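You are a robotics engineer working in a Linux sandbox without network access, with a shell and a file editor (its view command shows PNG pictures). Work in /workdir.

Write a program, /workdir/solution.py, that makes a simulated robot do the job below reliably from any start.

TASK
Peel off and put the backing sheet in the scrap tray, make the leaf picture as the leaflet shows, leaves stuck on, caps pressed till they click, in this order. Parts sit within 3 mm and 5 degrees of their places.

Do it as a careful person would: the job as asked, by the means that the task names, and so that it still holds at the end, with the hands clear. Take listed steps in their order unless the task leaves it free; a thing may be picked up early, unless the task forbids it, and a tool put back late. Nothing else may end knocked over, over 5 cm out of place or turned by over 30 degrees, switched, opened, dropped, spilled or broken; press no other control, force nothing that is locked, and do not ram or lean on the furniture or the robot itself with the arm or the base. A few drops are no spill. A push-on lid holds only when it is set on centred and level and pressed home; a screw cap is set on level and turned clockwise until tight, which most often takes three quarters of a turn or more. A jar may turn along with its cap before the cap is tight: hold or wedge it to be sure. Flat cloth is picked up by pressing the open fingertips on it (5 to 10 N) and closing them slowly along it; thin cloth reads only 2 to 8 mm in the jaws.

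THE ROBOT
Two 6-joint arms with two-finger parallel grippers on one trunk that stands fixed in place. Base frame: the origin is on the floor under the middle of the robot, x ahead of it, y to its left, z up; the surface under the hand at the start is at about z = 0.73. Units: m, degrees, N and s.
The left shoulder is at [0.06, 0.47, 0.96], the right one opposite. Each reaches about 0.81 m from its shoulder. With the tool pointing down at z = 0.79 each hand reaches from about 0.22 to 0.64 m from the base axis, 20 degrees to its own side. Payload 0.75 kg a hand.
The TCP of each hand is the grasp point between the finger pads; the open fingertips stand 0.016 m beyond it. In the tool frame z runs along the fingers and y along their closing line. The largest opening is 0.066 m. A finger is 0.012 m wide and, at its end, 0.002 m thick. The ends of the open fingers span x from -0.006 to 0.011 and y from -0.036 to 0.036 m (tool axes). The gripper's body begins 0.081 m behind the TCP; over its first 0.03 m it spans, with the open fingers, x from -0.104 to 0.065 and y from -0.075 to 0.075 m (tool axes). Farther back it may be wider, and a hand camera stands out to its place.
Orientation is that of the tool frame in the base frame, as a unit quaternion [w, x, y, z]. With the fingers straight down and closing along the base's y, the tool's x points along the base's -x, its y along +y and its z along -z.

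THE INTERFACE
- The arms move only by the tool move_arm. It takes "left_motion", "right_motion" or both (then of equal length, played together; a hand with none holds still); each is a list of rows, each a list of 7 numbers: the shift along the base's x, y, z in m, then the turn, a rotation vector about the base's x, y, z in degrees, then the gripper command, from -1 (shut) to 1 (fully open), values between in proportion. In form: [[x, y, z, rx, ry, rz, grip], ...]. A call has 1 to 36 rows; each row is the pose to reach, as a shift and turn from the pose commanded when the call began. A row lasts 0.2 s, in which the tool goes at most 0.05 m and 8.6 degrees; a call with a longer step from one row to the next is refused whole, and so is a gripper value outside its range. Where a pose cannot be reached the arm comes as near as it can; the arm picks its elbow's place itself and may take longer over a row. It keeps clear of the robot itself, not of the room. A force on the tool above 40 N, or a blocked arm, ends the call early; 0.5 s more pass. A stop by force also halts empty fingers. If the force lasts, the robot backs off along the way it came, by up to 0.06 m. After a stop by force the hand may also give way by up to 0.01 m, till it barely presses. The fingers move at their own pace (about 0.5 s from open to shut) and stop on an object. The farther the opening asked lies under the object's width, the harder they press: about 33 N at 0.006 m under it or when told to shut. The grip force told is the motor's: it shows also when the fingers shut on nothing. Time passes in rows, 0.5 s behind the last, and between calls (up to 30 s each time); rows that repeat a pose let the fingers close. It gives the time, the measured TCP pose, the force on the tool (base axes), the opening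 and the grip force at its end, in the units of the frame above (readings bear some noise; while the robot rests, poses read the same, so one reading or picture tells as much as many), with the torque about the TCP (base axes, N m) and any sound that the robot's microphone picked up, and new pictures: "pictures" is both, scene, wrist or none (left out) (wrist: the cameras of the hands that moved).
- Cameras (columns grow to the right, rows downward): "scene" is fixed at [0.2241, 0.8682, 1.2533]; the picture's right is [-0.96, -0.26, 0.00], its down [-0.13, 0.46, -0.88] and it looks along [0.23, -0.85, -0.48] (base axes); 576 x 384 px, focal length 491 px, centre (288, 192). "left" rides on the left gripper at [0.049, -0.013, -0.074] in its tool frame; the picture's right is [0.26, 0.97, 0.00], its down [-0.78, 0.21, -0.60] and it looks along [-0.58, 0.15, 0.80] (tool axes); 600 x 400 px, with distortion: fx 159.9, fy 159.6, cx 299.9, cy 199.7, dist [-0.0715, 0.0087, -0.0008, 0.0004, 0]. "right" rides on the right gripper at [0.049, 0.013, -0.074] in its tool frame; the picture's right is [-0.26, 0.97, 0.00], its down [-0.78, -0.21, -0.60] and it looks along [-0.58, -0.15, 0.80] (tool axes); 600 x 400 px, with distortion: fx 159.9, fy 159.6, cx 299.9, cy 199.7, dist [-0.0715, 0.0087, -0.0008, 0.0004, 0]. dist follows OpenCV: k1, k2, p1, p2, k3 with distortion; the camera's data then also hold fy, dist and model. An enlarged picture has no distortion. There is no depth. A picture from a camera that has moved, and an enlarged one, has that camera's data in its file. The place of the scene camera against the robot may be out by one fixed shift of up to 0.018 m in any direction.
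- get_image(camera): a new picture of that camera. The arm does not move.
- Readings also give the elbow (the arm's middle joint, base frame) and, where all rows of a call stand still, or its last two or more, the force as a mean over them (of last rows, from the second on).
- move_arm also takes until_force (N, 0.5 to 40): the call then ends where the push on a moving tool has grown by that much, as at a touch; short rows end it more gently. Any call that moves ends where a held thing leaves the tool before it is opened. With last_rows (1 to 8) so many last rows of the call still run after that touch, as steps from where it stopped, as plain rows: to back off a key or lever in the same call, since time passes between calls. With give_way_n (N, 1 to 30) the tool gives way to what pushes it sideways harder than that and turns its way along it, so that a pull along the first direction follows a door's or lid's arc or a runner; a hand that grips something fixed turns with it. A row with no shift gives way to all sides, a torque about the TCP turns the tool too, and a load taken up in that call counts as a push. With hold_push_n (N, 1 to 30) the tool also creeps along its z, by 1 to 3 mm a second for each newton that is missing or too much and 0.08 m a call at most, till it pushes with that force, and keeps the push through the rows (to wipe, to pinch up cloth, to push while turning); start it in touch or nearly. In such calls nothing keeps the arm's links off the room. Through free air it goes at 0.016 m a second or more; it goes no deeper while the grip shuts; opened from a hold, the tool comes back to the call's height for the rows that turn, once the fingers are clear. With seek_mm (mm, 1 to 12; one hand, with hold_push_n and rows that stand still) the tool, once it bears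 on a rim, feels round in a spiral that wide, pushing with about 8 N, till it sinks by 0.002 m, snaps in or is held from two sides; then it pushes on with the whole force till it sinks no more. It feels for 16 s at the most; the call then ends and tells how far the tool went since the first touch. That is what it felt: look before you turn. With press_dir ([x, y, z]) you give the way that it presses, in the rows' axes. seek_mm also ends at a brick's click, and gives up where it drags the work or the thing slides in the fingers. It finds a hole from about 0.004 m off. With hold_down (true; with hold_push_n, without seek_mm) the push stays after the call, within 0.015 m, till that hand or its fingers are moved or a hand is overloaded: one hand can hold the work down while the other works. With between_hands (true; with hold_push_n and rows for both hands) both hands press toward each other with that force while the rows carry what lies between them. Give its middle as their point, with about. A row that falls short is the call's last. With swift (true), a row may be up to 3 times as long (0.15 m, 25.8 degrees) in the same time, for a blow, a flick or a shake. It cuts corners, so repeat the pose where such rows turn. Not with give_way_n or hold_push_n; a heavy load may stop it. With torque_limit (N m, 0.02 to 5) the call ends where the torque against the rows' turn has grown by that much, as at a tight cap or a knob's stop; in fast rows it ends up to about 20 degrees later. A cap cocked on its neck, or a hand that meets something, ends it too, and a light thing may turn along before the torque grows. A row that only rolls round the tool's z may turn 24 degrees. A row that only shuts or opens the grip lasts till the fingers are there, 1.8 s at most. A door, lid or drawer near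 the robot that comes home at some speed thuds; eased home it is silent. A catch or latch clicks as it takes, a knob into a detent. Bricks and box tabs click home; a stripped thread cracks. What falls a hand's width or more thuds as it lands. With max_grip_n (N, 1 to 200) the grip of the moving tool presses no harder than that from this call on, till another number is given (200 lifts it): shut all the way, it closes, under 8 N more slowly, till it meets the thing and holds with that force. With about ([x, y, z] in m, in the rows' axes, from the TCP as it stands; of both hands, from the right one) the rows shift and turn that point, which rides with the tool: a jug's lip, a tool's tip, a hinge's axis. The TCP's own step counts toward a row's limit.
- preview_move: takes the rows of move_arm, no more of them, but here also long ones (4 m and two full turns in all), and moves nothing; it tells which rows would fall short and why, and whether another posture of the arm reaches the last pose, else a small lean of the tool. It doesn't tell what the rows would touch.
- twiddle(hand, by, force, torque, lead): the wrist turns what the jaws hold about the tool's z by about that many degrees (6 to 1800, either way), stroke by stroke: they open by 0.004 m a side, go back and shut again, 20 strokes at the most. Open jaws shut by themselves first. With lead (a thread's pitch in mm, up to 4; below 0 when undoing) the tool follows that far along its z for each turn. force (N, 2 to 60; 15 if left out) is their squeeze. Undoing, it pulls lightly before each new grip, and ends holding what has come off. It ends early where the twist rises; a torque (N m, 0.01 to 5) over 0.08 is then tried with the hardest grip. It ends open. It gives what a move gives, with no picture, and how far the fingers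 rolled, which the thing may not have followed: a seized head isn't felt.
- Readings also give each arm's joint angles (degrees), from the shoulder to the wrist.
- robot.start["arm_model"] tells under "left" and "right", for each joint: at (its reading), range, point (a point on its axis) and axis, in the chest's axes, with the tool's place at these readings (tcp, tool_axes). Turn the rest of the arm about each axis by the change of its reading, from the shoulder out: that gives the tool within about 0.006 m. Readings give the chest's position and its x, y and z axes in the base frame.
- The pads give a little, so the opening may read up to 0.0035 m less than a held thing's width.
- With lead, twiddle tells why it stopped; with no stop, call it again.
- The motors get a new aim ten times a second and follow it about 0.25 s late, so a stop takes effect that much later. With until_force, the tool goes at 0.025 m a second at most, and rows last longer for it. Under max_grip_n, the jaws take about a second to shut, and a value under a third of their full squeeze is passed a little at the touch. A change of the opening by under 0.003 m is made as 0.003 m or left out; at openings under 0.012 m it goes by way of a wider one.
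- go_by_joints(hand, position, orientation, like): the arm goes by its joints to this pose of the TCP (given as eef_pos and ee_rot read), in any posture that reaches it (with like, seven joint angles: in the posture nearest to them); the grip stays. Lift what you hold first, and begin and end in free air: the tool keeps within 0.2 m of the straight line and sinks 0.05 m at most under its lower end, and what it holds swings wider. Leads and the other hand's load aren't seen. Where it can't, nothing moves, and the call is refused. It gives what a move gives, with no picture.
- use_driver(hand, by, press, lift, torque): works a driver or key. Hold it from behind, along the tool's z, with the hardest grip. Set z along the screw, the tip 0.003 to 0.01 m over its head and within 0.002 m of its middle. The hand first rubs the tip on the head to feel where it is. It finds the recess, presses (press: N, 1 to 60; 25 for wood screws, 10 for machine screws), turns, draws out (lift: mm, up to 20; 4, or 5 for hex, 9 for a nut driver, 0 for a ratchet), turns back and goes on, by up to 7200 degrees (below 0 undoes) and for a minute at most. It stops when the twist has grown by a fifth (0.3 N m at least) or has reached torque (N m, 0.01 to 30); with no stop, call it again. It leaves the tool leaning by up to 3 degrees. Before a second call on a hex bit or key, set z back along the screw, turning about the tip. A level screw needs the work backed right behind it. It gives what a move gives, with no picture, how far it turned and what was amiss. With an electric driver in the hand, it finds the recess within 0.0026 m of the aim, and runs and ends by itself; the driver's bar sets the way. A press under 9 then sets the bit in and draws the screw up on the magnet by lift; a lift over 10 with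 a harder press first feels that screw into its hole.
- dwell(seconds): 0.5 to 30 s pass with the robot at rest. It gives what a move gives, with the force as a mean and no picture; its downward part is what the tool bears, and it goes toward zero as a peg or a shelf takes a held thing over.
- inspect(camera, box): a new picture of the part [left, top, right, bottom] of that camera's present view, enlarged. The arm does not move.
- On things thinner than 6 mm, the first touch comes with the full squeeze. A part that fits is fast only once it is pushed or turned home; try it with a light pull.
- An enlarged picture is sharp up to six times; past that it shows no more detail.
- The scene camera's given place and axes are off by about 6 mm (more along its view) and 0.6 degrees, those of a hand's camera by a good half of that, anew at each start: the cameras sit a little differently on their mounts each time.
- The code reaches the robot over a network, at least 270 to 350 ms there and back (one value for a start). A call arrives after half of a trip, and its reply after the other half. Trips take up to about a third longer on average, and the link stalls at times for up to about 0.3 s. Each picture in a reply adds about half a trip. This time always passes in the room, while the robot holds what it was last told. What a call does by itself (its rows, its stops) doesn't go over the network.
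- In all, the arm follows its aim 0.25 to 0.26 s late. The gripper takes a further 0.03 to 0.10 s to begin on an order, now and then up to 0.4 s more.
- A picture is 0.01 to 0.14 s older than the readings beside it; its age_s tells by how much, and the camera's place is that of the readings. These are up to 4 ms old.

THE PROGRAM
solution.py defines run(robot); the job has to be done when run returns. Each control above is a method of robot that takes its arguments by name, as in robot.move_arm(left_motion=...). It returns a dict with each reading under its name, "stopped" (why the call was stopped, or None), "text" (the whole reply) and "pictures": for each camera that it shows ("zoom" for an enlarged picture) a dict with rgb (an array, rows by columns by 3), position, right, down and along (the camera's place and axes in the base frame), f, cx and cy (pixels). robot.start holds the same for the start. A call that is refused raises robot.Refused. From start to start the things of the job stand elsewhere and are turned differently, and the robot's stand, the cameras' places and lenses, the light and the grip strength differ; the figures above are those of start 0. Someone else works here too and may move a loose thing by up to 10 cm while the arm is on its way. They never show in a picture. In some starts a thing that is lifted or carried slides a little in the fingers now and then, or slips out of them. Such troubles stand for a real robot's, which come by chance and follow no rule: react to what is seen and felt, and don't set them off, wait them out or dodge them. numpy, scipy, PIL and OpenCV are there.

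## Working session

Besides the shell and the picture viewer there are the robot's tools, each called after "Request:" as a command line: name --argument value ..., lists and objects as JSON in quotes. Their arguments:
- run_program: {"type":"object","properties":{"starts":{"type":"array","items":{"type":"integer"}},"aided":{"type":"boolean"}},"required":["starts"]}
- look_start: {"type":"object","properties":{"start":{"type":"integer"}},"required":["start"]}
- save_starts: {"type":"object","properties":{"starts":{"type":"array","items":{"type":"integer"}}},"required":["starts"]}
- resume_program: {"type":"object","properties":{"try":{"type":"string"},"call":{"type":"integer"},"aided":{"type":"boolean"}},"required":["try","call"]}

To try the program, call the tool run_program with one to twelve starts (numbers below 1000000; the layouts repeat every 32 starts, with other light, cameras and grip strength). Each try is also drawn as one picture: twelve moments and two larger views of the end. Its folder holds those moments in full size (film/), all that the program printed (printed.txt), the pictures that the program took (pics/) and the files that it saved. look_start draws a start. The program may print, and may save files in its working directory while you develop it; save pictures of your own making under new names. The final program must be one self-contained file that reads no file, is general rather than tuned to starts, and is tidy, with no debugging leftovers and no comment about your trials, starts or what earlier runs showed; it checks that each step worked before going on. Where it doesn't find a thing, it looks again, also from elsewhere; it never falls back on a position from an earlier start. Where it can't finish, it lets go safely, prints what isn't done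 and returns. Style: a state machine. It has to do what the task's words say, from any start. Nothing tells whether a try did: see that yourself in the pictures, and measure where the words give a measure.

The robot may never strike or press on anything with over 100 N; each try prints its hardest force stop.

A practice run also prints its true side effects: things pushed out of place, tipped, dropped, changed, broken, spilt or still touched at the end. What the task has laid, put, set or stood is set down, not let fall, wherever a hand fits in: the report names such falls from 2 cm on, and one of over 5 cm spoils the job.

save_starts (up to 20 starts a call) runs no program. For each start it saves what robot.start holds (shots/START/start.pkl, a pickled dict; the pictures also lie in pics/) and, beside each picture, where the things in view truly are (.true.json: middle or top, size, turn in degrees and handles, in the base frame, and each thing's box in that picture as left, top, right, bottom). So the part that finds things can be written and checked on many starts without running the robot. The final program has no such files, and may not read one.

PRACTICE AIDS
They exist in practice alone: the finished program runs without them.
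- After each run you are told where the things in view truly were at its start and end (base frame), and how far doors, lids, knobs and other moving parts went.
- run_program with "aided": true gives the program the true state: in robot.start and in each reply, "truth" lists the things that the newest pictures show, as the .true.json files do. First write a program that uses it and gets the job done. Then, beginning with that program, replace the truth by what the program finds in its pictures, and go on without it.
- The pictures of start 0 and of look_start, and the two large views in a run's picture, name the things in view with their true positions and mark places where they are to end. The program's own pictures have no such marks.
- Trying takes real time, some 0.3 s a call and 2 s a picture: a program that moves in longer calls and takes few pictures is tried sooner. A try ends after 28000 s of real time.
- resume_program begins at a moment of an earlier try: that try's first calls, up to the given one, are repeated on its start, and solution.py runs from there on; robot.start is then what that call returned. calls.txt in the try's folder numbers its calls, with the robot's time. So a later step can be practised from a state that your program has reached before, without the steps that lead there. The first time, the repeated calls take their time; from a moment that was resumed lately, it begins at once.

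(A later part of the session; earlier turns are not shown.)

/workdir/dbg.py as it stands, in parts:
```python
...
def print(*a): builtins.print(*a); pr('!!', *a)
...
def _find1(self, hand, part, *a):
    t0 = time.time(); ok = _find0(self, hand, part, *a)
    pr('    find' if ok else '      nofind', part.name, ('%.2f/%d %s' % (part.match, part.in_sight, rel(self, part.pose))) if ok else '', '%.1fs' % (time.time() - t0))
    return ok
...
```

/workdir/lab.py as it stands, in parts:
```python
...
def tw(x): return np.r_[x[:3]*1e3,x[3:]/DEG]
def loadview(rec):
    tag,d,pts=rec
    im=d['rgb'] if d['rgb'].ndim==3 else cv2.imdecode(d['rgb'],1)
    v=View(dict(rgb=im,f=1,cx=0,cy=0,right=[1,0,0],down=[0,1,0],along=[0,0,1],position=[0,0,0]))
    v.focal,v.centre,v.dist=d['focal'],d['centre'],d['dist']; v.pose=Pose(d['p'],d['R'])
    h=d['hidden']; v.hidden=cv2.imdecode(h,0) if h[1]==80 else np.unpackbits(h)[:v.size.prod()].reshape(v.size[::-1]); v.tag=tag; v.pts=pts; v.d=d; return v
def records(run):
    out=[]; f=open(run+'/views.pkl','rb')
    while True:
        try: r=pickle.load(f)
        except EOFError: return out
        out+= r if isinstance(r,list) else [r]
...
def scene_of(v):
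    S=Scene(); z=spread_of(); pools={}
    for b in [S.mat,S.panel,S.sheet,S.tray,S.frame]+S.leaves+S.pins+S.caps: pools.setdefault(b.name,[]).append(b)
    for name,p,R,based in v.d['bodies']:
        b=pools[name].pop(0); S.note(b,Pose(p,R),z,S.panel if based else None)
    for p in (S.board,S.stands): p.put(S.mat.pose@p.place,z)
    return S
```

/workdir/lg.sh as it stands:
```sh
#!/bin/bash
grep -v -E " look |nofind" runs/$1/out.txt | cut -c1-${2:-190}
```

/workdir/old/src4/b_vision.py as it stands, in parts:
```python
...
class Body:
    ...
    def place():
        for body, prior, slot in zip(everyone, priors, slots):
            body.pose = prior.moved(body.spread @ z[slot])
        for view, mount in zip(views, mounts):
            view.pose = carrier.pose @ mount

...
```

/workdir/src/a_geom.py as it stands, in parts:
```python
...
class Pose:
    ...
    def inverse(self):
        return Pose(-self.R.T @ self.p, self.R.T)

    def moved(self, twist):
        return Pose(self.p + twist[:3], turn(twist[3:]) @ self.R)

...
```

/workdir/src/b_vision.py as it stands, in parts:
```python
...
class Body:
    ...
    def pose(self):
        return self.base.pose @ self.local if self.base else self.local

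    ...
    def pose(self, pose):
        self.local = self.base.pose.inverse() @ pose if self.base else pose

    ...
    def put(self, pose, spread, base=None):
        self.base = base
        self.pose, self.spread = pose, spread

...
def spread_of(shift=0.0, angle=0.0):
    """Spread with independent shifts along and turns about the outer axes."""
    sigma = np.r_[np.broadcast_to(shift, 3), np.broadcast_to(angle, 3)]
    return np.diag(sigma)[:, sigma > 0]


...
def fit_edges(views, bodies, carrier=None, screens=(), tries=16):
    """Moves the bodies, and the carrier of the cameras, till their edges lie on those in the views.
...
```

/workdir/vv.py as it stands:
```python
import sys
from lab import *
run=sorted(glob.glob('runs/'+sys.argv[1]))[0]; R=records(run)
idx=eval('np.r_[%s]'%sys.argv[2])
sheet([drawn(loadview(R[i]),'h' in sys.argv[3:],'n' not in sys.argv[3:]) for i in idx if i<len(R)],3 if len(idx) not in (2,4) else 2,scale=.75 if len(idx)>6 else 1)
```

```bash
cd /workdir; grep -n -B14 "doesn't get where" runs/038_start1/out.txt | cut -c1-230; ls runs/038_start1; sed -n 578,592p runs/038_start1/calls.txt | cut -c1-300
```

```text
94-      look 70 l [ 0.1 -0.2  0.2 -0.  -0.  -0. ] a0.74 fra0.77/284 gre0.67/201 
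95-    picked gap 0.0516 [ 0.7  0.3  0.3 -0.3  0.2 -0.2]
96-      look 72 l [ 0.   0.7 -0.7  0.   0.  -0.2] a0.74 mat0.91/37 pan0.80/80 fra0.76/187 scr0.72/71 bac0.72/29 gre0.72/86 H[ 0.1 -0.  -0.2  0.4 -0.8  0.3]
97-      look 74 l [ 0.2 -0.4  0.  -0.1 -0.  -0.1] a0.74 mat0.90/34 pan0.83/77 fra0.76/152 pur0.48/26 scr0.68/71 bac0.70/26 gre0.70/86 H[ 0.1  0.  -0.3  0.6 -1.1  0.3]
98-      look 76 l [ 0.4 -0.  -0.1  0.  -0.2  0.1] a0.76 mat0.95/41 pan0.88/97 fra0.76/272 pur0.46/33 scr0.70/70 
99-    find green leaf 0.62/104 [-162.  198.    5.] y58 l0 0.2s
100-  REACH_FOR c234 t365.9 green leaf left cost 0.40 tilt 30>30 head 58>-26 to [ 2. -7. 12.] y-26 l0
101-      look 78 l [ 0.7  0.1 -0.1  0.2 -0.1  0.2] a0.71 pan0.85/54 fra0.72/174 gre0.68/183 
102-    find green leaf 0.71/100 [-162.  198.    5.] y58 l0 0.3s
103-      look 80 l [-0.9  0.6 -0.1  0.3  0.3  0.1] a0.74 pan0.99/28 fra0.82/107 gre0.65/177 
104-      look 82 l [-0.1  0.1  0.   0.1 -0.   0.1] a0.74 fra0.80/86 gre0.68/170 
105-    picked gap 0.052 [ 0.6 -0.3 -0.1  0.1 -0.3  0.2]
106-      look 84 l [-0.1 -0.7  0.1  0.3 -0.1 -0.5] a0.80 mat0.97/99 pan0.87/69 pin0.61/15 fra0.84/52 red0.68/82 gre0.73/74 H[-1.3  0.4 -0.8 -4.4  0.5  1.6]
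107-      look 86 l [ 0.1  0.1  0.1 -0.2 -0.  -0. ] a0.79 mat0.96/87 pan0.86/83 pin0.71/16 fra0.85/34 red0.66/82 gre0.75/74 H[-1.2  0.3 -0.9 -5.3  0.5  1.7]
108:!! Setback: the left hand doesn't get where it should
--
194-    placed purple leaf 0.13 [-0.2  0.3  0.4]
195-     press 12 [ 1.7 -0.2  1.4 -0.1 -0.1  0.1] [-7.4, 9.6, 17.0]
196-      look 172 l [ 0.5 -0.9  1.1 -0.3 -0.2  0. ] a0.78 mat0.96/64 pan0.92/133 scr0.76/79 bac0.90/40 red0.71/83 gre0.73/42 ora0.64/82 pur0.71/183 
197-    placed purple leaf 0.23 [-0.4  0.5  0.3]
198-LAY_LEAF c554 t829.3 
199-LAY_FRAME c554 t829.3 
200-  REACH_FOR c554 t829.3 frame left cost 0.12 tilt 12>12 head 4>0 to [-37.  34.  14.] y-1 l0
201-      look 174 l [ 1.  -1.4  0.1 -0.1 -0.1  0.1] a0.73 pan0.78/67 fra0.80/534 red0.37/116 
202-    find frame 0.81/269 [  0. 250.   7.] y2 l0 0.1s
203-      look 176 l [ 0.   0.1  0.2  0.   0.  -0. ] a0.76 pan0.80/26 red0.40/42 fra0.79/356 
204-      look 178 l [ 0.  -0.5  0.3 -0.1  0.1  0.2] a0.67 red0.30/28 fra0.69/289 
205-    picked gap 0.011 [ 0.1  0.   0.6 -0.   0.1  0. ]
206-      look 180 l [1.5 0.8 1.5 0.4 0.1 0.2] a0.62 pan0.72/88 scr0.54/54 bac0.90/27 ora0.55/162 pur0.62/190 fra0.70/119 H[ 0.1  0.  -0.5  0.2 -0.3  0.3]
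207-      look 182 l [-0.2 -0.4  0.3 -0.1 -0.   0.1] a0.67 mat0.71/33 pan0.75/44 scr0.43/45 ora0.67/185 pur0.67/191 fra0.68/120 H[ 0.1 -0.  -0.4  0.  -0.3  0.2]
208:!! Setback: the left hand doesn't get where it should
--
219-      look 192 l [ 0.7 -0.2  0.  -0.1 -0.3  0.2] a0.58 red0.61/28 ora0.28/39 fra0.77/121 H[ 0.2  0.1 -0.6  0.1 -0.1 -0. ]
220-      look 194 l [ 0.6 -0.3  0.4  0.  -0.1 -0. ] a0.61 red0.69/33 ora0.26/41 fra0.71/121 H[ 0.2  0.2 -0.3  0.2  0.1 -0. ]
221-      look 196 l [-0.4  0.3 -0.4  0.1  0.1 -0. ] a0.58 red0.65/29 gre0.65/27 ora0.26/42 fra0.72/120 H[ 0.2  0.3 -0.3  0.2  0.2 -0. ]
222-    sink 12 [ 0.2  0.2 17.5 -0.   0.2  0. ] [ 0.7 -0.2  6.6 -0.3 -0.1 -0.1]
223-      look 198 l [ 0.4  0.4  0.3 -0.  -0.1  0.1] a0.69 mat0.90/141 scr0.74/84 bac0.80/39 red0.63/130 gre0.57/125 ora0.50/133 pur0.52/118 fra0.89/161 
224-PRESS_CAP c675 t988.7 
225-  REACH_FOR c675 t988.7 cap left cost 0.04 tilt -6>-6 head -30>-50 to [-119.  118.   20.] y-51 l0
226-      look 200 l [-0.9  0.9  0.4  0.  -0.1  0.1] a0.67 cap0.88/30 cap0.58/77 
227-    find cap 0.67/51 [-228.  324.    5.] y-2 l0 0.3s
228-      look 202 l [ 0.2 -0.2  0.8 -0.  -0.1 -0.2] a0.56 cap0.56/30 cap0.55/81 
229-      look 204 l [-0.  -0.1  0.4 -0.  -0.1  0.3] a0.54 cap0.63/33 cap0.49/83 
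230-    picked gap 0.0136 [-0.3  0.   0.2  0.  -0.1 -0.1]
231-      look 206 l [ 0.5 -0.4 -1.   0.   0.   0.2] a0.68 pin0.60/18 cap0.81/10 H[-0.1  0.2 -0.3  0.   0.9  0. ]
232-      look 208 l [-0.1  0.1  0.4  0.1 -0.1 -0. ] a0.63 ora0.52/28 cap0.94/19 H[ 0.1  0.1 -0.7  0.   3.8 -0. ]
233:!! Setback: the left hand doesn't get where it should
--
250-    sink 6 [-0.  -0.   9.1 -0.3  0.2 -0.1] [ 0.   0.2  2.7 -0.4  0.2 -0.1]
251-   REPLY 811 1162.3 ['heard: snap']
252-     press 18 [-1.5 -1.  -0.1 -0.2  0.   0.4] [-5.8, -6.6, 23.4]
253-      look 228 r [ 0.4  0.8  0.4  0.2 -0.1  0. ] a0.72 mat0.85/49 scr0.71/66 bac0.97/70 red0.40/36 pur0.54/39 fra0.85/44 cap0.60/47 
254-PRESS_CAP c816 t1167.5 
255-  REACH_FOR c816 t1167.5 cap left cost 0.13 tilt -6>-6 head 50>40 to [-118.  119.   20.] y39 l0
256-      look 230 l [ 0.8  0.4 -0.5  0.2  0.1 -0.2] a0.67 cap0.69/76 
257-    find cap 0.78/51 [-228.  -59.    5.] y-2 l0 0.4s
258-      look 232 l [ 0.4 -0.4 -0.  -0.1 -0.2 -0.2] a0.60 cap0.65/84 
259-      look 234 l [-0.2  0.4  0.1  0.2  0.1 -0.1] a0.61 cap0.69/81 
260-    picked gap 0.0138 [ 0.3 -0.   1.7  0.   0.3 -0.1]
261-      look 236 l [-0.3  0.2 -0.8  0.1  0.   0.2] a0.68 pin0.69/18 gre0.63/53 ora0.56/95 pur0.60/36 fra0.92/59 cap0.84/11 H[-0.4  0.2 -0.3 -0.  -1.   0. ]
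262-      look 238 l [ 0.1  0.2  0.3  0.  -0.   0. ] a0.67 gre0.61/59 ora0.54/71 pur0.61/55 fra0.91/59 cap0.97/21 H[-0.4  0.2 -0.8  0.   2.8  0. ]
263-      look 240 l [ 0.   0.2  0.1  0.2 -0.1 -0.1] a0.68 gre0.60/55 ora0.56/71 pur0.61/47 fra0.92/58 cap0.82/21 H[-0.4  0.2 -0.8  0.   3.  -0. ]
264:!! Setback: the left hand doesn't get where it should
calls.txt
film
film.png
out.txt
pics
printed.txt
solution.py
views.pkl
578 864.7 s move_arm
579 865.2 s inspect
580 866.9 s move_arm
581 868.0 s move_arm
582 869.0 s move_arm
583 870.1 s move_arm
584 871.1 s move_arm
585 872.2 s move_arm
586 873.3 s move_arm
587 874.5 s move_arm
588 875.6 s move_arm
589 876.6 s move_arm
590 877.6 s move_arm
591 878.7 s move_arm
592 880.1 s move_arm
```

```bash
cd /workdir; ./lg.sh 038_start23 170 | head -150
```

```text
SURVEY c0 tNone 
    calib 0.93 0
    find scrap tray 0.96/103 [ -20. -244.   19.] y1 l0 0.6s
    find frame 0.89/225 [  0. 250.   7.] y2 l0 0.7s
    find orange leaf 0.72/107 [-170. -135.   13.] y8 l0 4.4s
    find purple leaf 0.77/97 [-170.  -45.   13.] y-20 l0 3.2s
    find cap 0.70/50 [-250.  -39.   -2.] y179 l90 1.0s
    find cap 0.90/52 [-147. -307.    4.] y-4 l0 2.2s
    find cap 0.86/51 [-176. -368.   -5.] y-4 l0 2.9s
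    calib 0.88 7
    find red leaf 0.65/94 [-171.   46.   13.] y-12 l0 2.1s
    find green leaf 0.58/104 [-170.  135.   13.] y15 l0 1.7s
    find cap 0.81/51 [-204.  372.   -5.] y-4 l0 2.3s
PEEL c42 t69.4 
  REACH_FOR c42 t69.4 pin left cost 0.00 tilt 0>0 head -36>-36 to [-123.  123.   21.] y-40 l0
  SLID [2.8 1.  0.  0.  0.  0.8] foil[473  62 751]/1/0
  REACH_FOR c64 t103.4 backing sheet right cost 0.50 tilt -0>-0 head -41>-41 to [-37.  41.   6.] y1 l0
    picked gap 0.0 [ -0.    5.  -30.8 -22.5   0.   -0. ]
    find scrap tray 0.94/122 [ -20. -246.   19.] y0 l0 0.1s
    find backing sheet 0.85/132 [ -20. -246.    5.] y1 l0 0.2s
LAY_LEAF c95 t155.2 
  REACH_FOR c95 t155.2 red leaf left cost 0.17 tilt 12>12 head -52>-15 to [ 1. 78. 12.] y25 l0
    find red leaf 0.66/97 [-170.   45.   13.] y-12 l0 0.3s
    picked gap 0.0564 [ 1.  -0.8  0.1  0.4  0.4  0.4]
    placed red leaf 0.21 [ 0.4 -0.5  0.1]
     press 12 [ 2.1 -0.5  1.3  0.  -0.5 -0.2] [0.7, -2.0, 17.4]
    placed red leaf 0.26 [ 0.6 -0.5  0. ]
LAY_LEAF c146 t228.6 
  REACH_FOR c146 t228.6 green leaf left cost 0.42 tilt 30>30 head 17>-23 to [ 2. -4. 12.] y-25 l0
    find green leaf 0.66/101 [-170.  135.   13.] y15 l0 0.3s
    picked gap 0.0523 [-0.  -0.3 -0.3 -0.5  0.  -0.2]
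    placed green leaf 0.23 [ 0.7 -0.  -0.2]
     press 12 [ 0.4 -0.   1.6 -0.1 -0.1 -0. ] [-3.3, 4.1, 18.0]
    placed green leaf 0.26 [ 0.6  0.4 -0.3]
LAY_LEAF c198 t300.8 
  REACH_FOR c198 t300.8 orange leaf left cost 0.40 tilt 30>30 head -47>-14 to [-80.  77.  12.] y40 l0
    find orange leaf 0.71/99 [-170. -135.   13.] y8 l0 0.4s
    picked gap 0.0542 [ 0.1  1.  -0.7 -0.1  0.4  0.7]
    placed orange leaf 0.62 [-1.7  0.8 -0.5]
!! Setback: the orange leaf lies off its place
  BACK_OFF c230 t347.4 
LAY_LEAF c231 t350.4 
  REACH_FOR c231 t350.4 orange leaf left cost 0.01 tilt 0>0 head -27>-26 to [-80.  77.  12.] y40 l0
    find orange leaf 0.66/108 [-82.  78.  12.] y40 l0 0.3s
    picked gap 0.0542 [ 0.1  0.3  0.9 -0.2 -0.2  0.2]
    placed orange leaf 0.23 [-0.6 -0.2 -0.3]
     press 12 [ 0.5 -0.6  1.1  0.1 -0.2 -0.1] [-8.5, 8.0, 19.0]
    placed orange leaf 0.21 [ 0.2 -0.6 -0. ]
LAY_LEAF c280 t415.7 
  REACH_FOR c280 t415.7 purple leaf left cost 0.13 tilt 12>12 head -39>-53 to [-79.  -5.  12.] y-35 l0
    find purple leaf 0.75/94 [-169.  -45.   13.] y-20 l0 0.3s
    picked gap 0.0446 [0.8 0.5 0.3 0.2 0.5 0. ]
    placed purple leaf 0.18 [-0.2 -0.5 -0.1]
     press 12 [-0.3 -2.3  1.5 -0.3 -0.3 -0.4] [2.6, -3.5, 19.1]
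    placed purple leaf 0.14 [-0.2 -0.4 -0.2]
LAY_LEAF c330 t484.2 
LAY_FRAME c330 t484.2 
  REACH_FOR c330 t484.2 frame left cost 0.11 tilt 12>12 head 6>4 to [-39.  36.  14.] y0 l0
    find frame 0.70/263 [  0. 250.   7.] y2 l0 0.1s
    picked gap 0.011 [ 0.4  0.   1.   0.   0.2 -0. ]
    sink 14 [-0.1  0.2 17.5  0.3  0.1  0. ] [ 0.5 -0.8  0.6 -0.2  0.  -0.2]
PRESS_CAP c384 t554.8 
  REACH_FOR c384 t554.8 cap left cost 0.09 tilt -6>-30 head 3>40 to [-186.   99.    8.] y-144 l66
    find cap 0.71/51 [-250.  -40.   -2.] y179 l90 0.3s
    picked gap 0.0137 [ 0.2  0.  -0.4  0.1 -0.6  0. ]
    find cap 0.69/50 [-189.   97.    7.] y-144 l90 0.8s
PRESS_CAP c433 t618.8 
  REACH_FOR c433 t618.8 cap left cost 0.09 tilt 42>-30 head 40>40 to [-186.   99.    7.] y-144 l18
    find cap 0.84/54 [-189.   97.    6.] y-144 l90 0.4s
    picked gap 0.0137 [-0.   0.  -0.3  0.1 -0.9 -0.1]
    find cap 0.77/48 [-184.   99.    4.] y-4 l0 0.9s
PRESS_CAP c482 t682.8 
  REACH_FOR c482 t682.8 cap left cost 0.00 tilt 0>0 head -50>-36 to [-121.  118.   20.] y-40 l0
    find cap 0.77/52 [-184.   99.    5.] y-4 l0 0.4s
    picked gap 0.0137 [-0.4  0.   0.5 -0.  -0.1  0.1]
    sink 9 [ 0.3  0.1 10.   0.7  0.3 -0.4] [ 1.1 -0.9  7.5  0.3 -0.1 -0.2]
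    sink 4 [-0.2  0.1  9.4 -0.9 -0.7 -0. ] [ 0.9 -1.1  8.4 -1.  -1.1 -0.2]
    sink 10 [ 1.1 -0.7  9.3  0.4  0.3 -0.1] [ 0.5 -0.8  2.3  0.3  0.5  0.1]
   REPLY 575 800.3 ['heard: snap']
     press 18 [-0.7  0.1  0.1 -0.1 -0.1 -0.2] [-1.6, 0.6, 21.4]
PRESS_CAP c580 t805.8 
  REACH_FOR c580 t805.8 cap right cost 0.04 tilt 6>6 head 30>54 to [-121.  -48.   20.] y50 l0
    find cap 0.89/53 [-147. -307.    5.] y-4 l0 0.4s
    picked gap 0.0137 [ 0.9 -0.   0.2  0.   0.6  0.2]
    sink 3 [ 0.   0.1  9.7  0.3 -0.3  0.2] [ 0.2  0.9  9.1  0.5 -0.4  0.2]
    sink 5 [ 0.3 -0.2  9.6  0.5 -0.7  0.2] [ 1.1  1.6  9.   1.1 -0.9  0.2]
    sink 10 [ 0.3  0.2  9.7 -0.4  0.5 -0.2] [-0.4  0.3  3.6 -0.4  0.7 -0.3]
    sink 5 [-0.1  0.2  9.8  0.7  0.1 -0.2] [ 0.1  0.6  8.9  0.7 -0.1  0.2]
    sink 3 [ 0.1  0.   9.2 -0.4 -0.4 -0.2] [ 0.1  1.2  9.2 -0.2 -0.6 -0.1]
    sink 7 [ 0.   0.2 10.   0.2  0.5 -0.2] [ 0.5  0.8  3.6  0.   0.5 -0.2]
    sink 3 [-0.1  0.2  9.9 -0.  -0.6 -0.3] [ 1.1  1.3  9.3  0.3 -1.1 -0.1]
!! Setback: the cap doesn't go over the pin
  BACK_OFF c744 t1006.4 
PRESS_CAP c752 t1020.2 
  REACH_FOR c752 t1020.2 cap left cost 0.34 tilt 18>18 head -90>-37 to [ 46. 118.  20.] y-40 l0
    find cap 0.77/53 [-204.  372.   -6.] y-4 l0 0.4s
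    picked gap 0.0139 [-0.  -0.  -0.1  0.  -0.4  0.1]
    sink 10 [ 0.6  0.6  8.8  0.1 -0.4  0.2] [-0.   0.4  1.6 -0.1  0.   0.3]
   REPLY 815 1105.2 ['heard: snap']
     press 18 [ 0.2  0.9 -0.9  0.2 -0.1  0.2] [-10.0, 6.4, 22.2]
PRESS_CAP c820 t1110.7 
  REACH_FOR c820 t1110.7 cap right cost 0.83 tilt 18>18 head 90>90 to [-162. -330.    5.] y86 l0
    find cap 0.47/53 [-177. -369.   -4.] y-4 l0 0.4s
    picked gap 0.0139 [-0.1  0.   0.  -0.2 -0.3 -0.5]
    find cap 0.88/53 [-160. -331.    4.] y-4 l0 0.9s
  REACH_FOR c858 t1164.5 cap right cost 0.04 tilt 6>6 head 30>53 to [-121.  -46.   20.] y49 l0
    find cap 0.86/52 [-161. -331.    5.] y-4 l0 0.3s
    picked gap 0.0139 [ 1.6  0.   0.7 -0.   0.3 -0. ]
    sink 4 [-0.2  0.1 10.1 -0.3  0.4 -0.2] [-0.   0.9  8.5 -0.2  0.3  0. ]
    sink 4 [ 0.   0.4  9.8  0.6 -0.1  0.1] [ 2.3  1.   8.4  0.8 -0.7  0.2]
    sink 13 [ 0.2  0.  10.  -0.3  0.3  0.1] [ 0.4  0.8  2.9 -0.2  0.4  0.1]
   REPLY 938 1268.2 ['heard: snap']
     press 18 [-1.2 -0.2 -1.2  0.  -0.2 -0.1] [-3.6, -6.5, 18.9]
PRESS_CAP c943 t1273.6 
    find cap 0.89/52 [-142. -307.    5.] y-4 l0 1.9s
  REACH_FOR c949 t1280.7 frame left cost 0.31 tilt 30>30 head -87>-86 to [-60. -40.  14.] y-90 l0
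  SLID [-3.2 -4.1  0.   0.   0.  -0.3] foil[447 -21 751]/0/0
  REACH_FOR c975 t1323.4 cap right cost 0.18 tilt 18>18 head -20>53 to [  19. -127.   20.] y50 l0
    find cap 0.84/53 [-142. -307.    5.] y-4 l0 0.4s
    picked gap 0.0137 [-0.4 -0.   0.7  0.1 -0.4  0.2]
    sink 10 [-0.1 -0.1  9.7  0.6 -0.8 -0.1] [ 0.8  0.6  1.7  0.7 -0.7 -0.2]
   REPLY 1034 1404.6 ['heard: snap']
     press 18 [ 0.4 -0.5 -0.8  0.1  0.2 -0.1] [-10.0, -8.6, 21.5]
PRESS_CAP c1039 t1410.1 
CENTRE_PANEL c1039 t1410.1 
  REACH_FOR c1043 t1416.6 frame left cost 0.53 tilt 30>30 head -86>-86 to [ 0. -0. 14.] y-90 l0
  SLID [4.2 1.3 0.  0.  0.  0.5] foil[515  23 751]/0/0
CENTRE_PANEL c1071 t1462.0 
  REACH_FOR c1075 t1468.6 frame left cost 0.54 tilt 36>36 head 4>4 to [ 0. -0. 14.] y-0 l0
  SLID [1.5 0.4 0.  0.  0.  0.3] foil[511  23 751]/0/0
CENTRE_PANEL c1098 t1501.5 
CHECK c1102 t1508.3 
    placed red leaf 0.28 [ 0.8 -0.3  0.2]
    placed green leaf 0.34 [ 0.7  0.8 -0.3]
    placed orange leaf 0.16 [ 0.2 -0.4  0. ]
    placed purple leaf 0.10 [-0.2 -0.2 -0.1]
    placed frame 0.11 [ 0.3 -0.1 -0. ]
!! The leaf picture is finished.
END t 1513.4 calls 1103 real 761 cpu 94
```

```bash
cd /workdir; grep -n -A40 "^CENTRE_PANEL c1073" runs/038_start1/out.txt | cut -c1-250; grep -n -A22 "^CENTRE_PANEL c1039" runs/038_start23/out.txt | cut -c1-250
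```

```text
322:CENTRE_PANEL c1073 t1523.7 
323-      look 293 l [ 0.6 -0.1 -0.9 -0.   0.1  0. ] a0.80 mat0.94/264 scr0.77/93 bac0.96/73 gre0.55/131 fra0.89/36 
324-  REACH_FOR c1077 t1530.2 frame left cost 0.50 tilt 24>24 head -88>-88 to [-0.  0. 14.] y-90 l0
325-      look 295 l [-0.8  0.7  0.6  0.   0.   0.1] a0.56 mat0.84/40 scr0.59/67 bac0.78/48 red0.61/110 gre0.39/40 ora0.61/154 fra0.38/106 cap0.26/54 cap0.60/40 
326-      look 297 l [ 0.3 -0.1  0.  -0.2  0.  -0. ] a0.50 mat0.91/52 scr0.67/77 bac0.33/82 red0.61/62 gre0.27/64 ora0.57/75 fra0.42/95 cap0.29/28 
327-      look 299 l [ 0.3 -0.4  0.6 -0.  -0.2  0. ] a0.51 mat0.85/52 scr0.67/66 bac0.53/41 red0.59/37 gre0.25/64 ora0.59/44 fra0.42/95 cap0.33/30 
328-      look 300 l [ 0.4 -0.6  0.  -0.1 -0.1  0. ] a0.76 mat0.99/65 scr0.81/28 red0.65/69 ora0.66/83 fra0.86/79 
329-  SLID [-4.3 -4.9  0.   0.   0.  -0.9] foil[506  18 751]/-1/0
330-CENTRE_PANEL c1101 t1567.2 
331-      look 302 l [ 0.6 -0.1  1.3 -0.1  0.  -0.1] a0.57 mat0.74/208 scr0.76/98 bac0.70/72 red0.51/144 gre0.45/133 ora0.46/197 pur0.48/162 fra0.51/115 
332-  REACH_FOR c1105 t1573.8 frame left cost 0.52 tilt 24>24 head -89>-88 to [-0.  0. 14.] y-90 l0
333-      look 304 l [-0.6 -0.4 -1.1  0.1  0.1  0.1] a0.75 mat0.95/104 scr0.75/77 bac0.96/44 red0.68/107 gre0.45/41 ora0.62/155 fra0.91/110 cap0.68/54 cap0.61/44 
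334-      look 306 l [ 0.4 -0.1  0.1 -0.1 -0.1 -0. ] a0.63 mat0.93/54 scr0.45/77 bac0.98/56 red0.45/58 gre0.28/63 ora0.44/69 fra0.86/93 cap0.61/28 
335-      look 308 l [-0.5  0.4 -0.8  0.1  0.2  0.4] a0.67 mat0.93/55 bac0.93/51 red0.44/26 gre0.21/55 ora0.41/44 fra0.84/92 cap0.72/29 
336-      look 309 l [-0.6  0.2  0.1  0.1  0.3  0.3] a0.62 mat0.98/82 scr0.82/32 red0.36/64 ora0.50/75 fra0.34/66 
337-  SLID [3.7 4.8 0.  0.  0.  0.7] foil[514  27 751]/0/0
338-CENTRE_PANEL c1128 t1606.0 
339-      look 311 l [-0.   0.2  0.2  0.1 -0.1 -0.1] a0.65 mat0.96/211 scr0.76/92 bac0.96/72 red0.60/146 gre0.66/128 ora0.59/193 pur0.64/158 fra0.16/164 
340-  REACH_FOR c1132 t1612.5 frame left cost 0.51 tilt 24>24 head -88>-88 to [-0.  0. 14.] y-90 l0
341-      look 313 l [ 0.2 -0.4  0.  -0.1 -0.1 -0.1] a0.54 mat0.63/148 scr0.77/80 bac0.93/41 red0.61/104 gre0.46/41 ora0.56/145 fra0.06/108 cap0.52/57 cap0.60/45 
342-      look 315 l [ 0.3 -0.3  0.3 -0.1 -0.1  0. ] a0.50 mat0.93/56 scr0.48/71 bac0.95/52 red0.63/57 gre0.26/65 ora0.45/71 fra0.03/90 cap0.70/27 
343-!! Setback: the frame isn't under the fingers
344-  BACK_OFF c1140 t1625.0 
345-CENTRE_PANEL c1141 t1628.5 
346-      look 317 l [ 0.4  0.1  0.5  0.  -0.1  0.1] a0.65 mat0.96/212 scr0.78/93 bac0.96/74 red0.61/145 gre0.63/136 ora0.60/190 pur0.66/156 fra0.16/164 
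347-CHECK c1145 t1634.7 
348-    placed red leaf 0.09 [0.2 0.1 0.4]
349-    placed green leaf 0.26 [-0.8  0.  -0.4]
350-    placed orange leaf 0.16 [0.3 0.3 0.2]
351-    placed purple leaf 0.24 [-0.2  0.7  0.3]
352-    placed frame 0.11 [-0.3  0.1  0. ]
353-!! The leaf picture is finished.
354-END t 1640.0 calls 1146 real 806 cpu 108
257:CENTRE_PANEL c1039 t1410.1 
258-      look 249 r [-0.4  0.  -1.  -0.2  0.3  0. ] a0.72 mat0.92/238 scr0.87/42 bac0.95/31 red0.57/158 gre0.56/189 ora0.51/101 fra0.88/79 
259-  REACH_FOR c1043 t1416.6 frame left cost 0.53 tilt 30>30 head -86>-86 to [ 0. -0. 14.] y-90 l0
260-      look 251 l [0.5 1.  0.  0.1 0.1 0.2] a0.54 mat0.85/50 scr0.67/38 bac0.78/37 red0.42/94 gre0.28/38 ora0.55/108 fra0.56/103 cap0.49/65 cap0.41/48 
261-      look 253 l [ 0.  -0.2  0.4  0.   0.  -0. ] a0.55 mat0.98/27 scr0.69/52 bac0.54/48 red0.31/61 gre0.18/55 ora0.38/75 fra0.85/90 cap0.64/28 
262-      look 255 l [ 0.4  0.1  0.1 -0.1 -0.   0.2] a0.57 scr0.78/44 bac0.64/49 red0.22/28 gre0.18/47 ora0.37/36 fra0.74/90 cap0.63/32 
263-      look 256 l [-0.7 -1.5  1.2 -0.1 -0.1 -0.3] a0.64 mat0.95/66 scr0.48/30 red0.46/67 gre0.36/27 ora0.49/78 fra0.76/82 
264-  SLID [4.2 1.3 0.  0.  0.  0.5] foil[515  23 751]/0/0
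265-CENTRE_PANEL c1071 t1462.0 
266-      look 258 l [ 0.4 -0.8  0.1 -0.2 -0.1 -0. ] a0.64 mat0.89/149 scr0.64/101 red0.51/142 gre0.50/124 ora0.55/189 pur0.52/151 fra0.80/161 
267-  REACH_FOR c1075 t1468.6 frame left cost 0.54 tilt 36>36 head 4>4 to [ 0. -0. 14.] y-0 l0
268-      look 260 l [ 1.3  1.1 -0.1  0.2 -0.1 -0. ] a0.56 mat0.90/54 scr0.50/97 bac0.94/49 red0.29/29 ora0.36/150 pur0.40/154 fra0.73/122 cap0.64/46 cap0.68/62 
269-      look 262 l [-0.2  0.3 -0.1  0.1 -0.   0. ] a0.51 mat0.94/46 scr0.43/31 red0.07/38 ora0.17/76 pur0.20/63 fra0.86/87 cap0.69/30 
270-      look 264 l [ 0.2  0.5 -0.2  0.  -0.   0.1] a0.52 mat0.95/49 red0.05/35 ora0.10/43 pur0.12/38 fra0.77/87 cap0.50/32 
271-      look 265 l [-0.8 -0.8  0.3  0.   0.1 -0.1] a0.58 mat0.96/45 scr0.76/55 bac0.96/41 gre0.36/29 ora0.50/71 pur0.53/72 fra0.28/81 cap0.61/26 
272-  SLID [1.5 0.4 0.  0.  0.  0.3] foil[511  23 751]/0/0
273-CENTRE_PANEL c1098 t1501.5 
274-      look 267 l [-0.4 -2.1  1.  -0.6  0.1 -0.1] a0.59 mat0.92/126 scr0.68/102 red0.55/138 gre0.48/125 ora0.58/192 pur0.53/150 fra0.40/162 
275-CHECK c1102 t1508.3 
276-    placed red leaf 0.28 [ 0.8 -0.3  0.2]
277-    placed green leaf 0.34 [ 0.7  0.8 -0.3]
278-    placed orange leaf 0.16 [ 0.2 -0.4  0. ]
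279-    placed purple leaf 0.10 [-0.2 -0.2 -0.1]
```

```bash
cd /workdir; python vv.py '038_start1' 303,304,308,309,310,311
```

```text
(no output)
```

View /tmp/m.png

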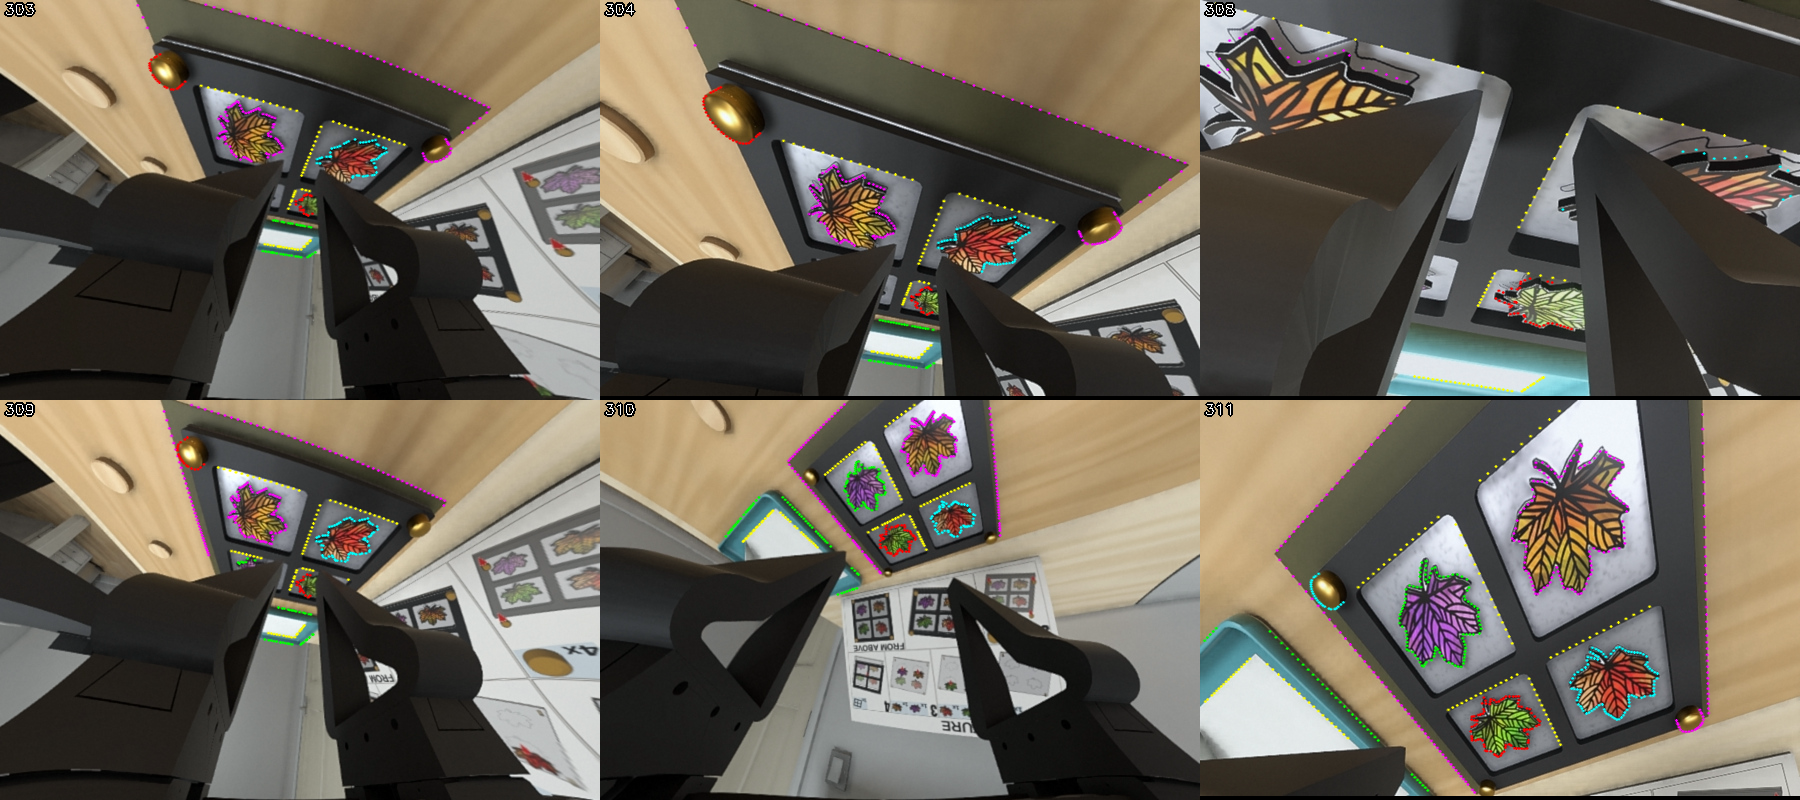

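```bash
cd /workdir; cat > c7.py <<'E'
import sys
from lab import *
R=records('runs/'+sys.argv[1])
for i in eval('np.r_[%s]'%sys.argv[2]):
    v=loadview(R[i]); S=scene_of(v)
    if S.frame not in S.known: continue
    f0=S.frame.pose
    out=[]
    for sp in (spread_of((.003,.003,0),(0,0,.02)), spread_of((.0003,.0003,.003),(.02,.02,0)), spread_of(.003,.02)):
        S.frame.put(f0,sp,S.panel); fit_edges([v],[S.frame],screens=S.known,tries=40)
        out.append('%.2f/%d %s'%(S.frame.match,S.frame.in_sight,tw(S.frame.pose-S.panel.pose@S.frame.place.moved(np.r_[0,0,0,0,0,round((S.panel.pose.inverse()@f0).yaw/(np.pi/2))*np.pi/2])).round(1)))
    print(i,*out)
E
python c7.py 038_start1 198,228,293,295,299,300,302,304,308,309,311,313,317; python c7.py 038_start23 249,251,256,258,260,265,267; tail -30 runs/038_start1/printed.txt | cut -c1-300
```

```text
198 0.89/82 [ 0.   0.3 -0.3 -0.4  0.  -0.1] 0.89/82 [ 0.   0.3 -0.3 -0.5  0.  -0.1] 0.89/82 [ 0.   0.2 -0.4 -0.7  0.  -0.1]
228 0.58/7 [-0.3 -0.2 -0.   0.   0.  -0. ] 0.58/7 [-0.4 -0.1 -0.   0.1  0.   0. ] 0.58/7 [-0.3 -0.2 -0.   0.   0.  -0. ]
293 0.98/15 [-0.3  0.2 -0.   0.   0.   0. ] 0.98/15 [-0.3  0.1  0.3 -0.  -0.   0. ] 0.98/15 [-0.3  0.2  0.  -0.  -0.   0. ]
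295 0.89/55 [-0.4  1.3 -0.   0.   0.  -0. ] 0.96/55 [-0.1  0.2 -0.7 -0.9 -0.2  0. ] 0.95/55 [-0.3  1.2  0.2 -0.3 -0.2  0.1]
299 0.81/45 [-0.4  2.  -0.   0.   0.  -0. ] 0.84/45 [ 0.1  0.3 -1.4 -0.3 -0.2  0. ] 0.92/45 [-0.3  1.3 -0.3 -0.3 -0.1 -0.1]
300 0.91/79 [-0.3  0.  -0.   0.   0.   0.1] 0.90/79 [-0.3  0.1  0.1  0.1  0.1  0. ] 0.91/79 [-0.3  0.   0.  -0.   0.   0.1]
302 0.96/60 [-0.4 -0.1 -0.   0.   0.   0. ] 0.97/60 [-0.4 -0.1  0.  -0.2 -0.1  0. ] 0.98/60 [-0.4 -0.1  0.  -0.2 -0.1  0. ]
304 0.94/56 [-0.3  0.  -0.   0.   0.   0.1] 0.94/56 [-0.3  0.1  0.1 -0.   0.1  0. ] 0.94/56 [-0.3  0.1  0.1 -0.   0.   0.1]
308 0.88/46 [-0.3  0.  -0.   0.   0.   0. ] 0.89/46 [-0.3  0.1  0.1 -0.   0.   0. ] 0.90/46 [-0.4  0.1  0.1 -0.   0.   0. ]
309 0.94/65 [ 0.4  0.7 -0.   0.   0.  -0.3] 0.73/66 [-0.1  0.2 -0.4 -0.5 -0.5  0. ] 0.95/65 [ 0.4  0.7 -0.   0.   0.2 -0.4]
311 0.90/86 [ 0.8  0.7 -0.   0.   0.  -0. ] 0.84/122 [ 0.4  0.7  0.9 -0.  -0.5  0. ] 0.95/86 [ 0.7  0.7  0.3  0.  -0.3  0. ]
313 0.94/57 [ 0.9  1.2 -0.   0.   0.   0.1] 0.57/55 [-0.2  0.1 -0.7 -0.8  0.1  0. ] 0.94/57 [ 0.9  1.  -0.1 -0.2 -0.   0.1]
317 0.90/86 [ 0.8  0.6 -0.   0.   0.   0. ] 0.91/132 [ 0.7  0.6  0.4 -0.1 -0.6  0. ] 0.95/86 [ 0.7  0.7  0.3 -0.  -0.3  0.1]
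249 0.99/41 [ 0.4 -0.3 -0.   0.   0.   0. ] 0.98/41 [ 0.4 -0.2 -0.3 -0.3 -0.2 -0.1] 0.99/41 [ 0.4 -0.3 -0.   0.  -0.   0. ]
251 0.90/52 [ 0.5 -0.2 -0.   0.   0.   0. ] 0.89/53 [ 0.4 -0.1  0.2 -0.1  0.1 -0.1] 0.91/52 [ 0.5 -0.2  0.1 -0.  -0.1  0.1]
256 0.85/82 [ 0.3  0.  -0.   0.   0.   0.1] 0.84/82 [ 0.3 -0.1 -0.1 -0.1  0.2 -0. ] 0.85/82 [ 0.3 -0.  -0.  -0.1  0.   0.1]
258 0.90/85 [ 0.3  0.  -0.   0.   0.   0.2] 0.84/120 [ 0.2  0.1  0.5 -0.8 -0.  -0. ] 0.96/85 [ 0.2  0.1  0.3 -0.1 -0.2  0.2]
260 0.86/61 [ 0.2 -0.1 -0.   0.   0.   0.1] 0.89/62 [ 0.3 -0.1 -0.3 -0.2  0.  -0. ] 0.89/62 [ 0.3 -0.2 -0.2 -0.2  0.  -0.1]
265 0.89/80 [-0.7 -0.6 -0.   0.   0.  -0.1] 0.87/81 [ 0.3 -0.2 -0.9  0.1 -0.6 -0. ] 0.92/78 [-0.6 -0.6 -0.2 -0.3 -0.1 -0.3]
267 0.82/84 [-0.7 -0.2 -0.   0.   0.  -0. ] 0.82/84 [-0.5 -0.2  0.1 -0.1 -0.2 -0. ] 0.95/84 [-0.8 -0.1  0.5  0.1 -0.3  0.1]
Setback: the green leaf has shifted in the fingers
Setback: the left arm was stopped: stopped in row 4 (left hand): the held thing left the tool; the commanded pose is now the measured one
Setback: the green leaf isn't where it was
Setback: the left hand doesn't get where it should
Setback: the left arm was stopped: stopped in row 4 (left hand): the held thing left the tool; the commanded pose is now the measured one
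Setback: the orange leaf has shifted in the fingers
Setback: the left hand doesn't get where it should
Setback: the left hand doesn't get where it should
Setback: the left hand doesn't get where it should
Setback: the left arm was stopped: out of reach
Setback: the frame isn't under the fingers
The leaf picture is finished.
```

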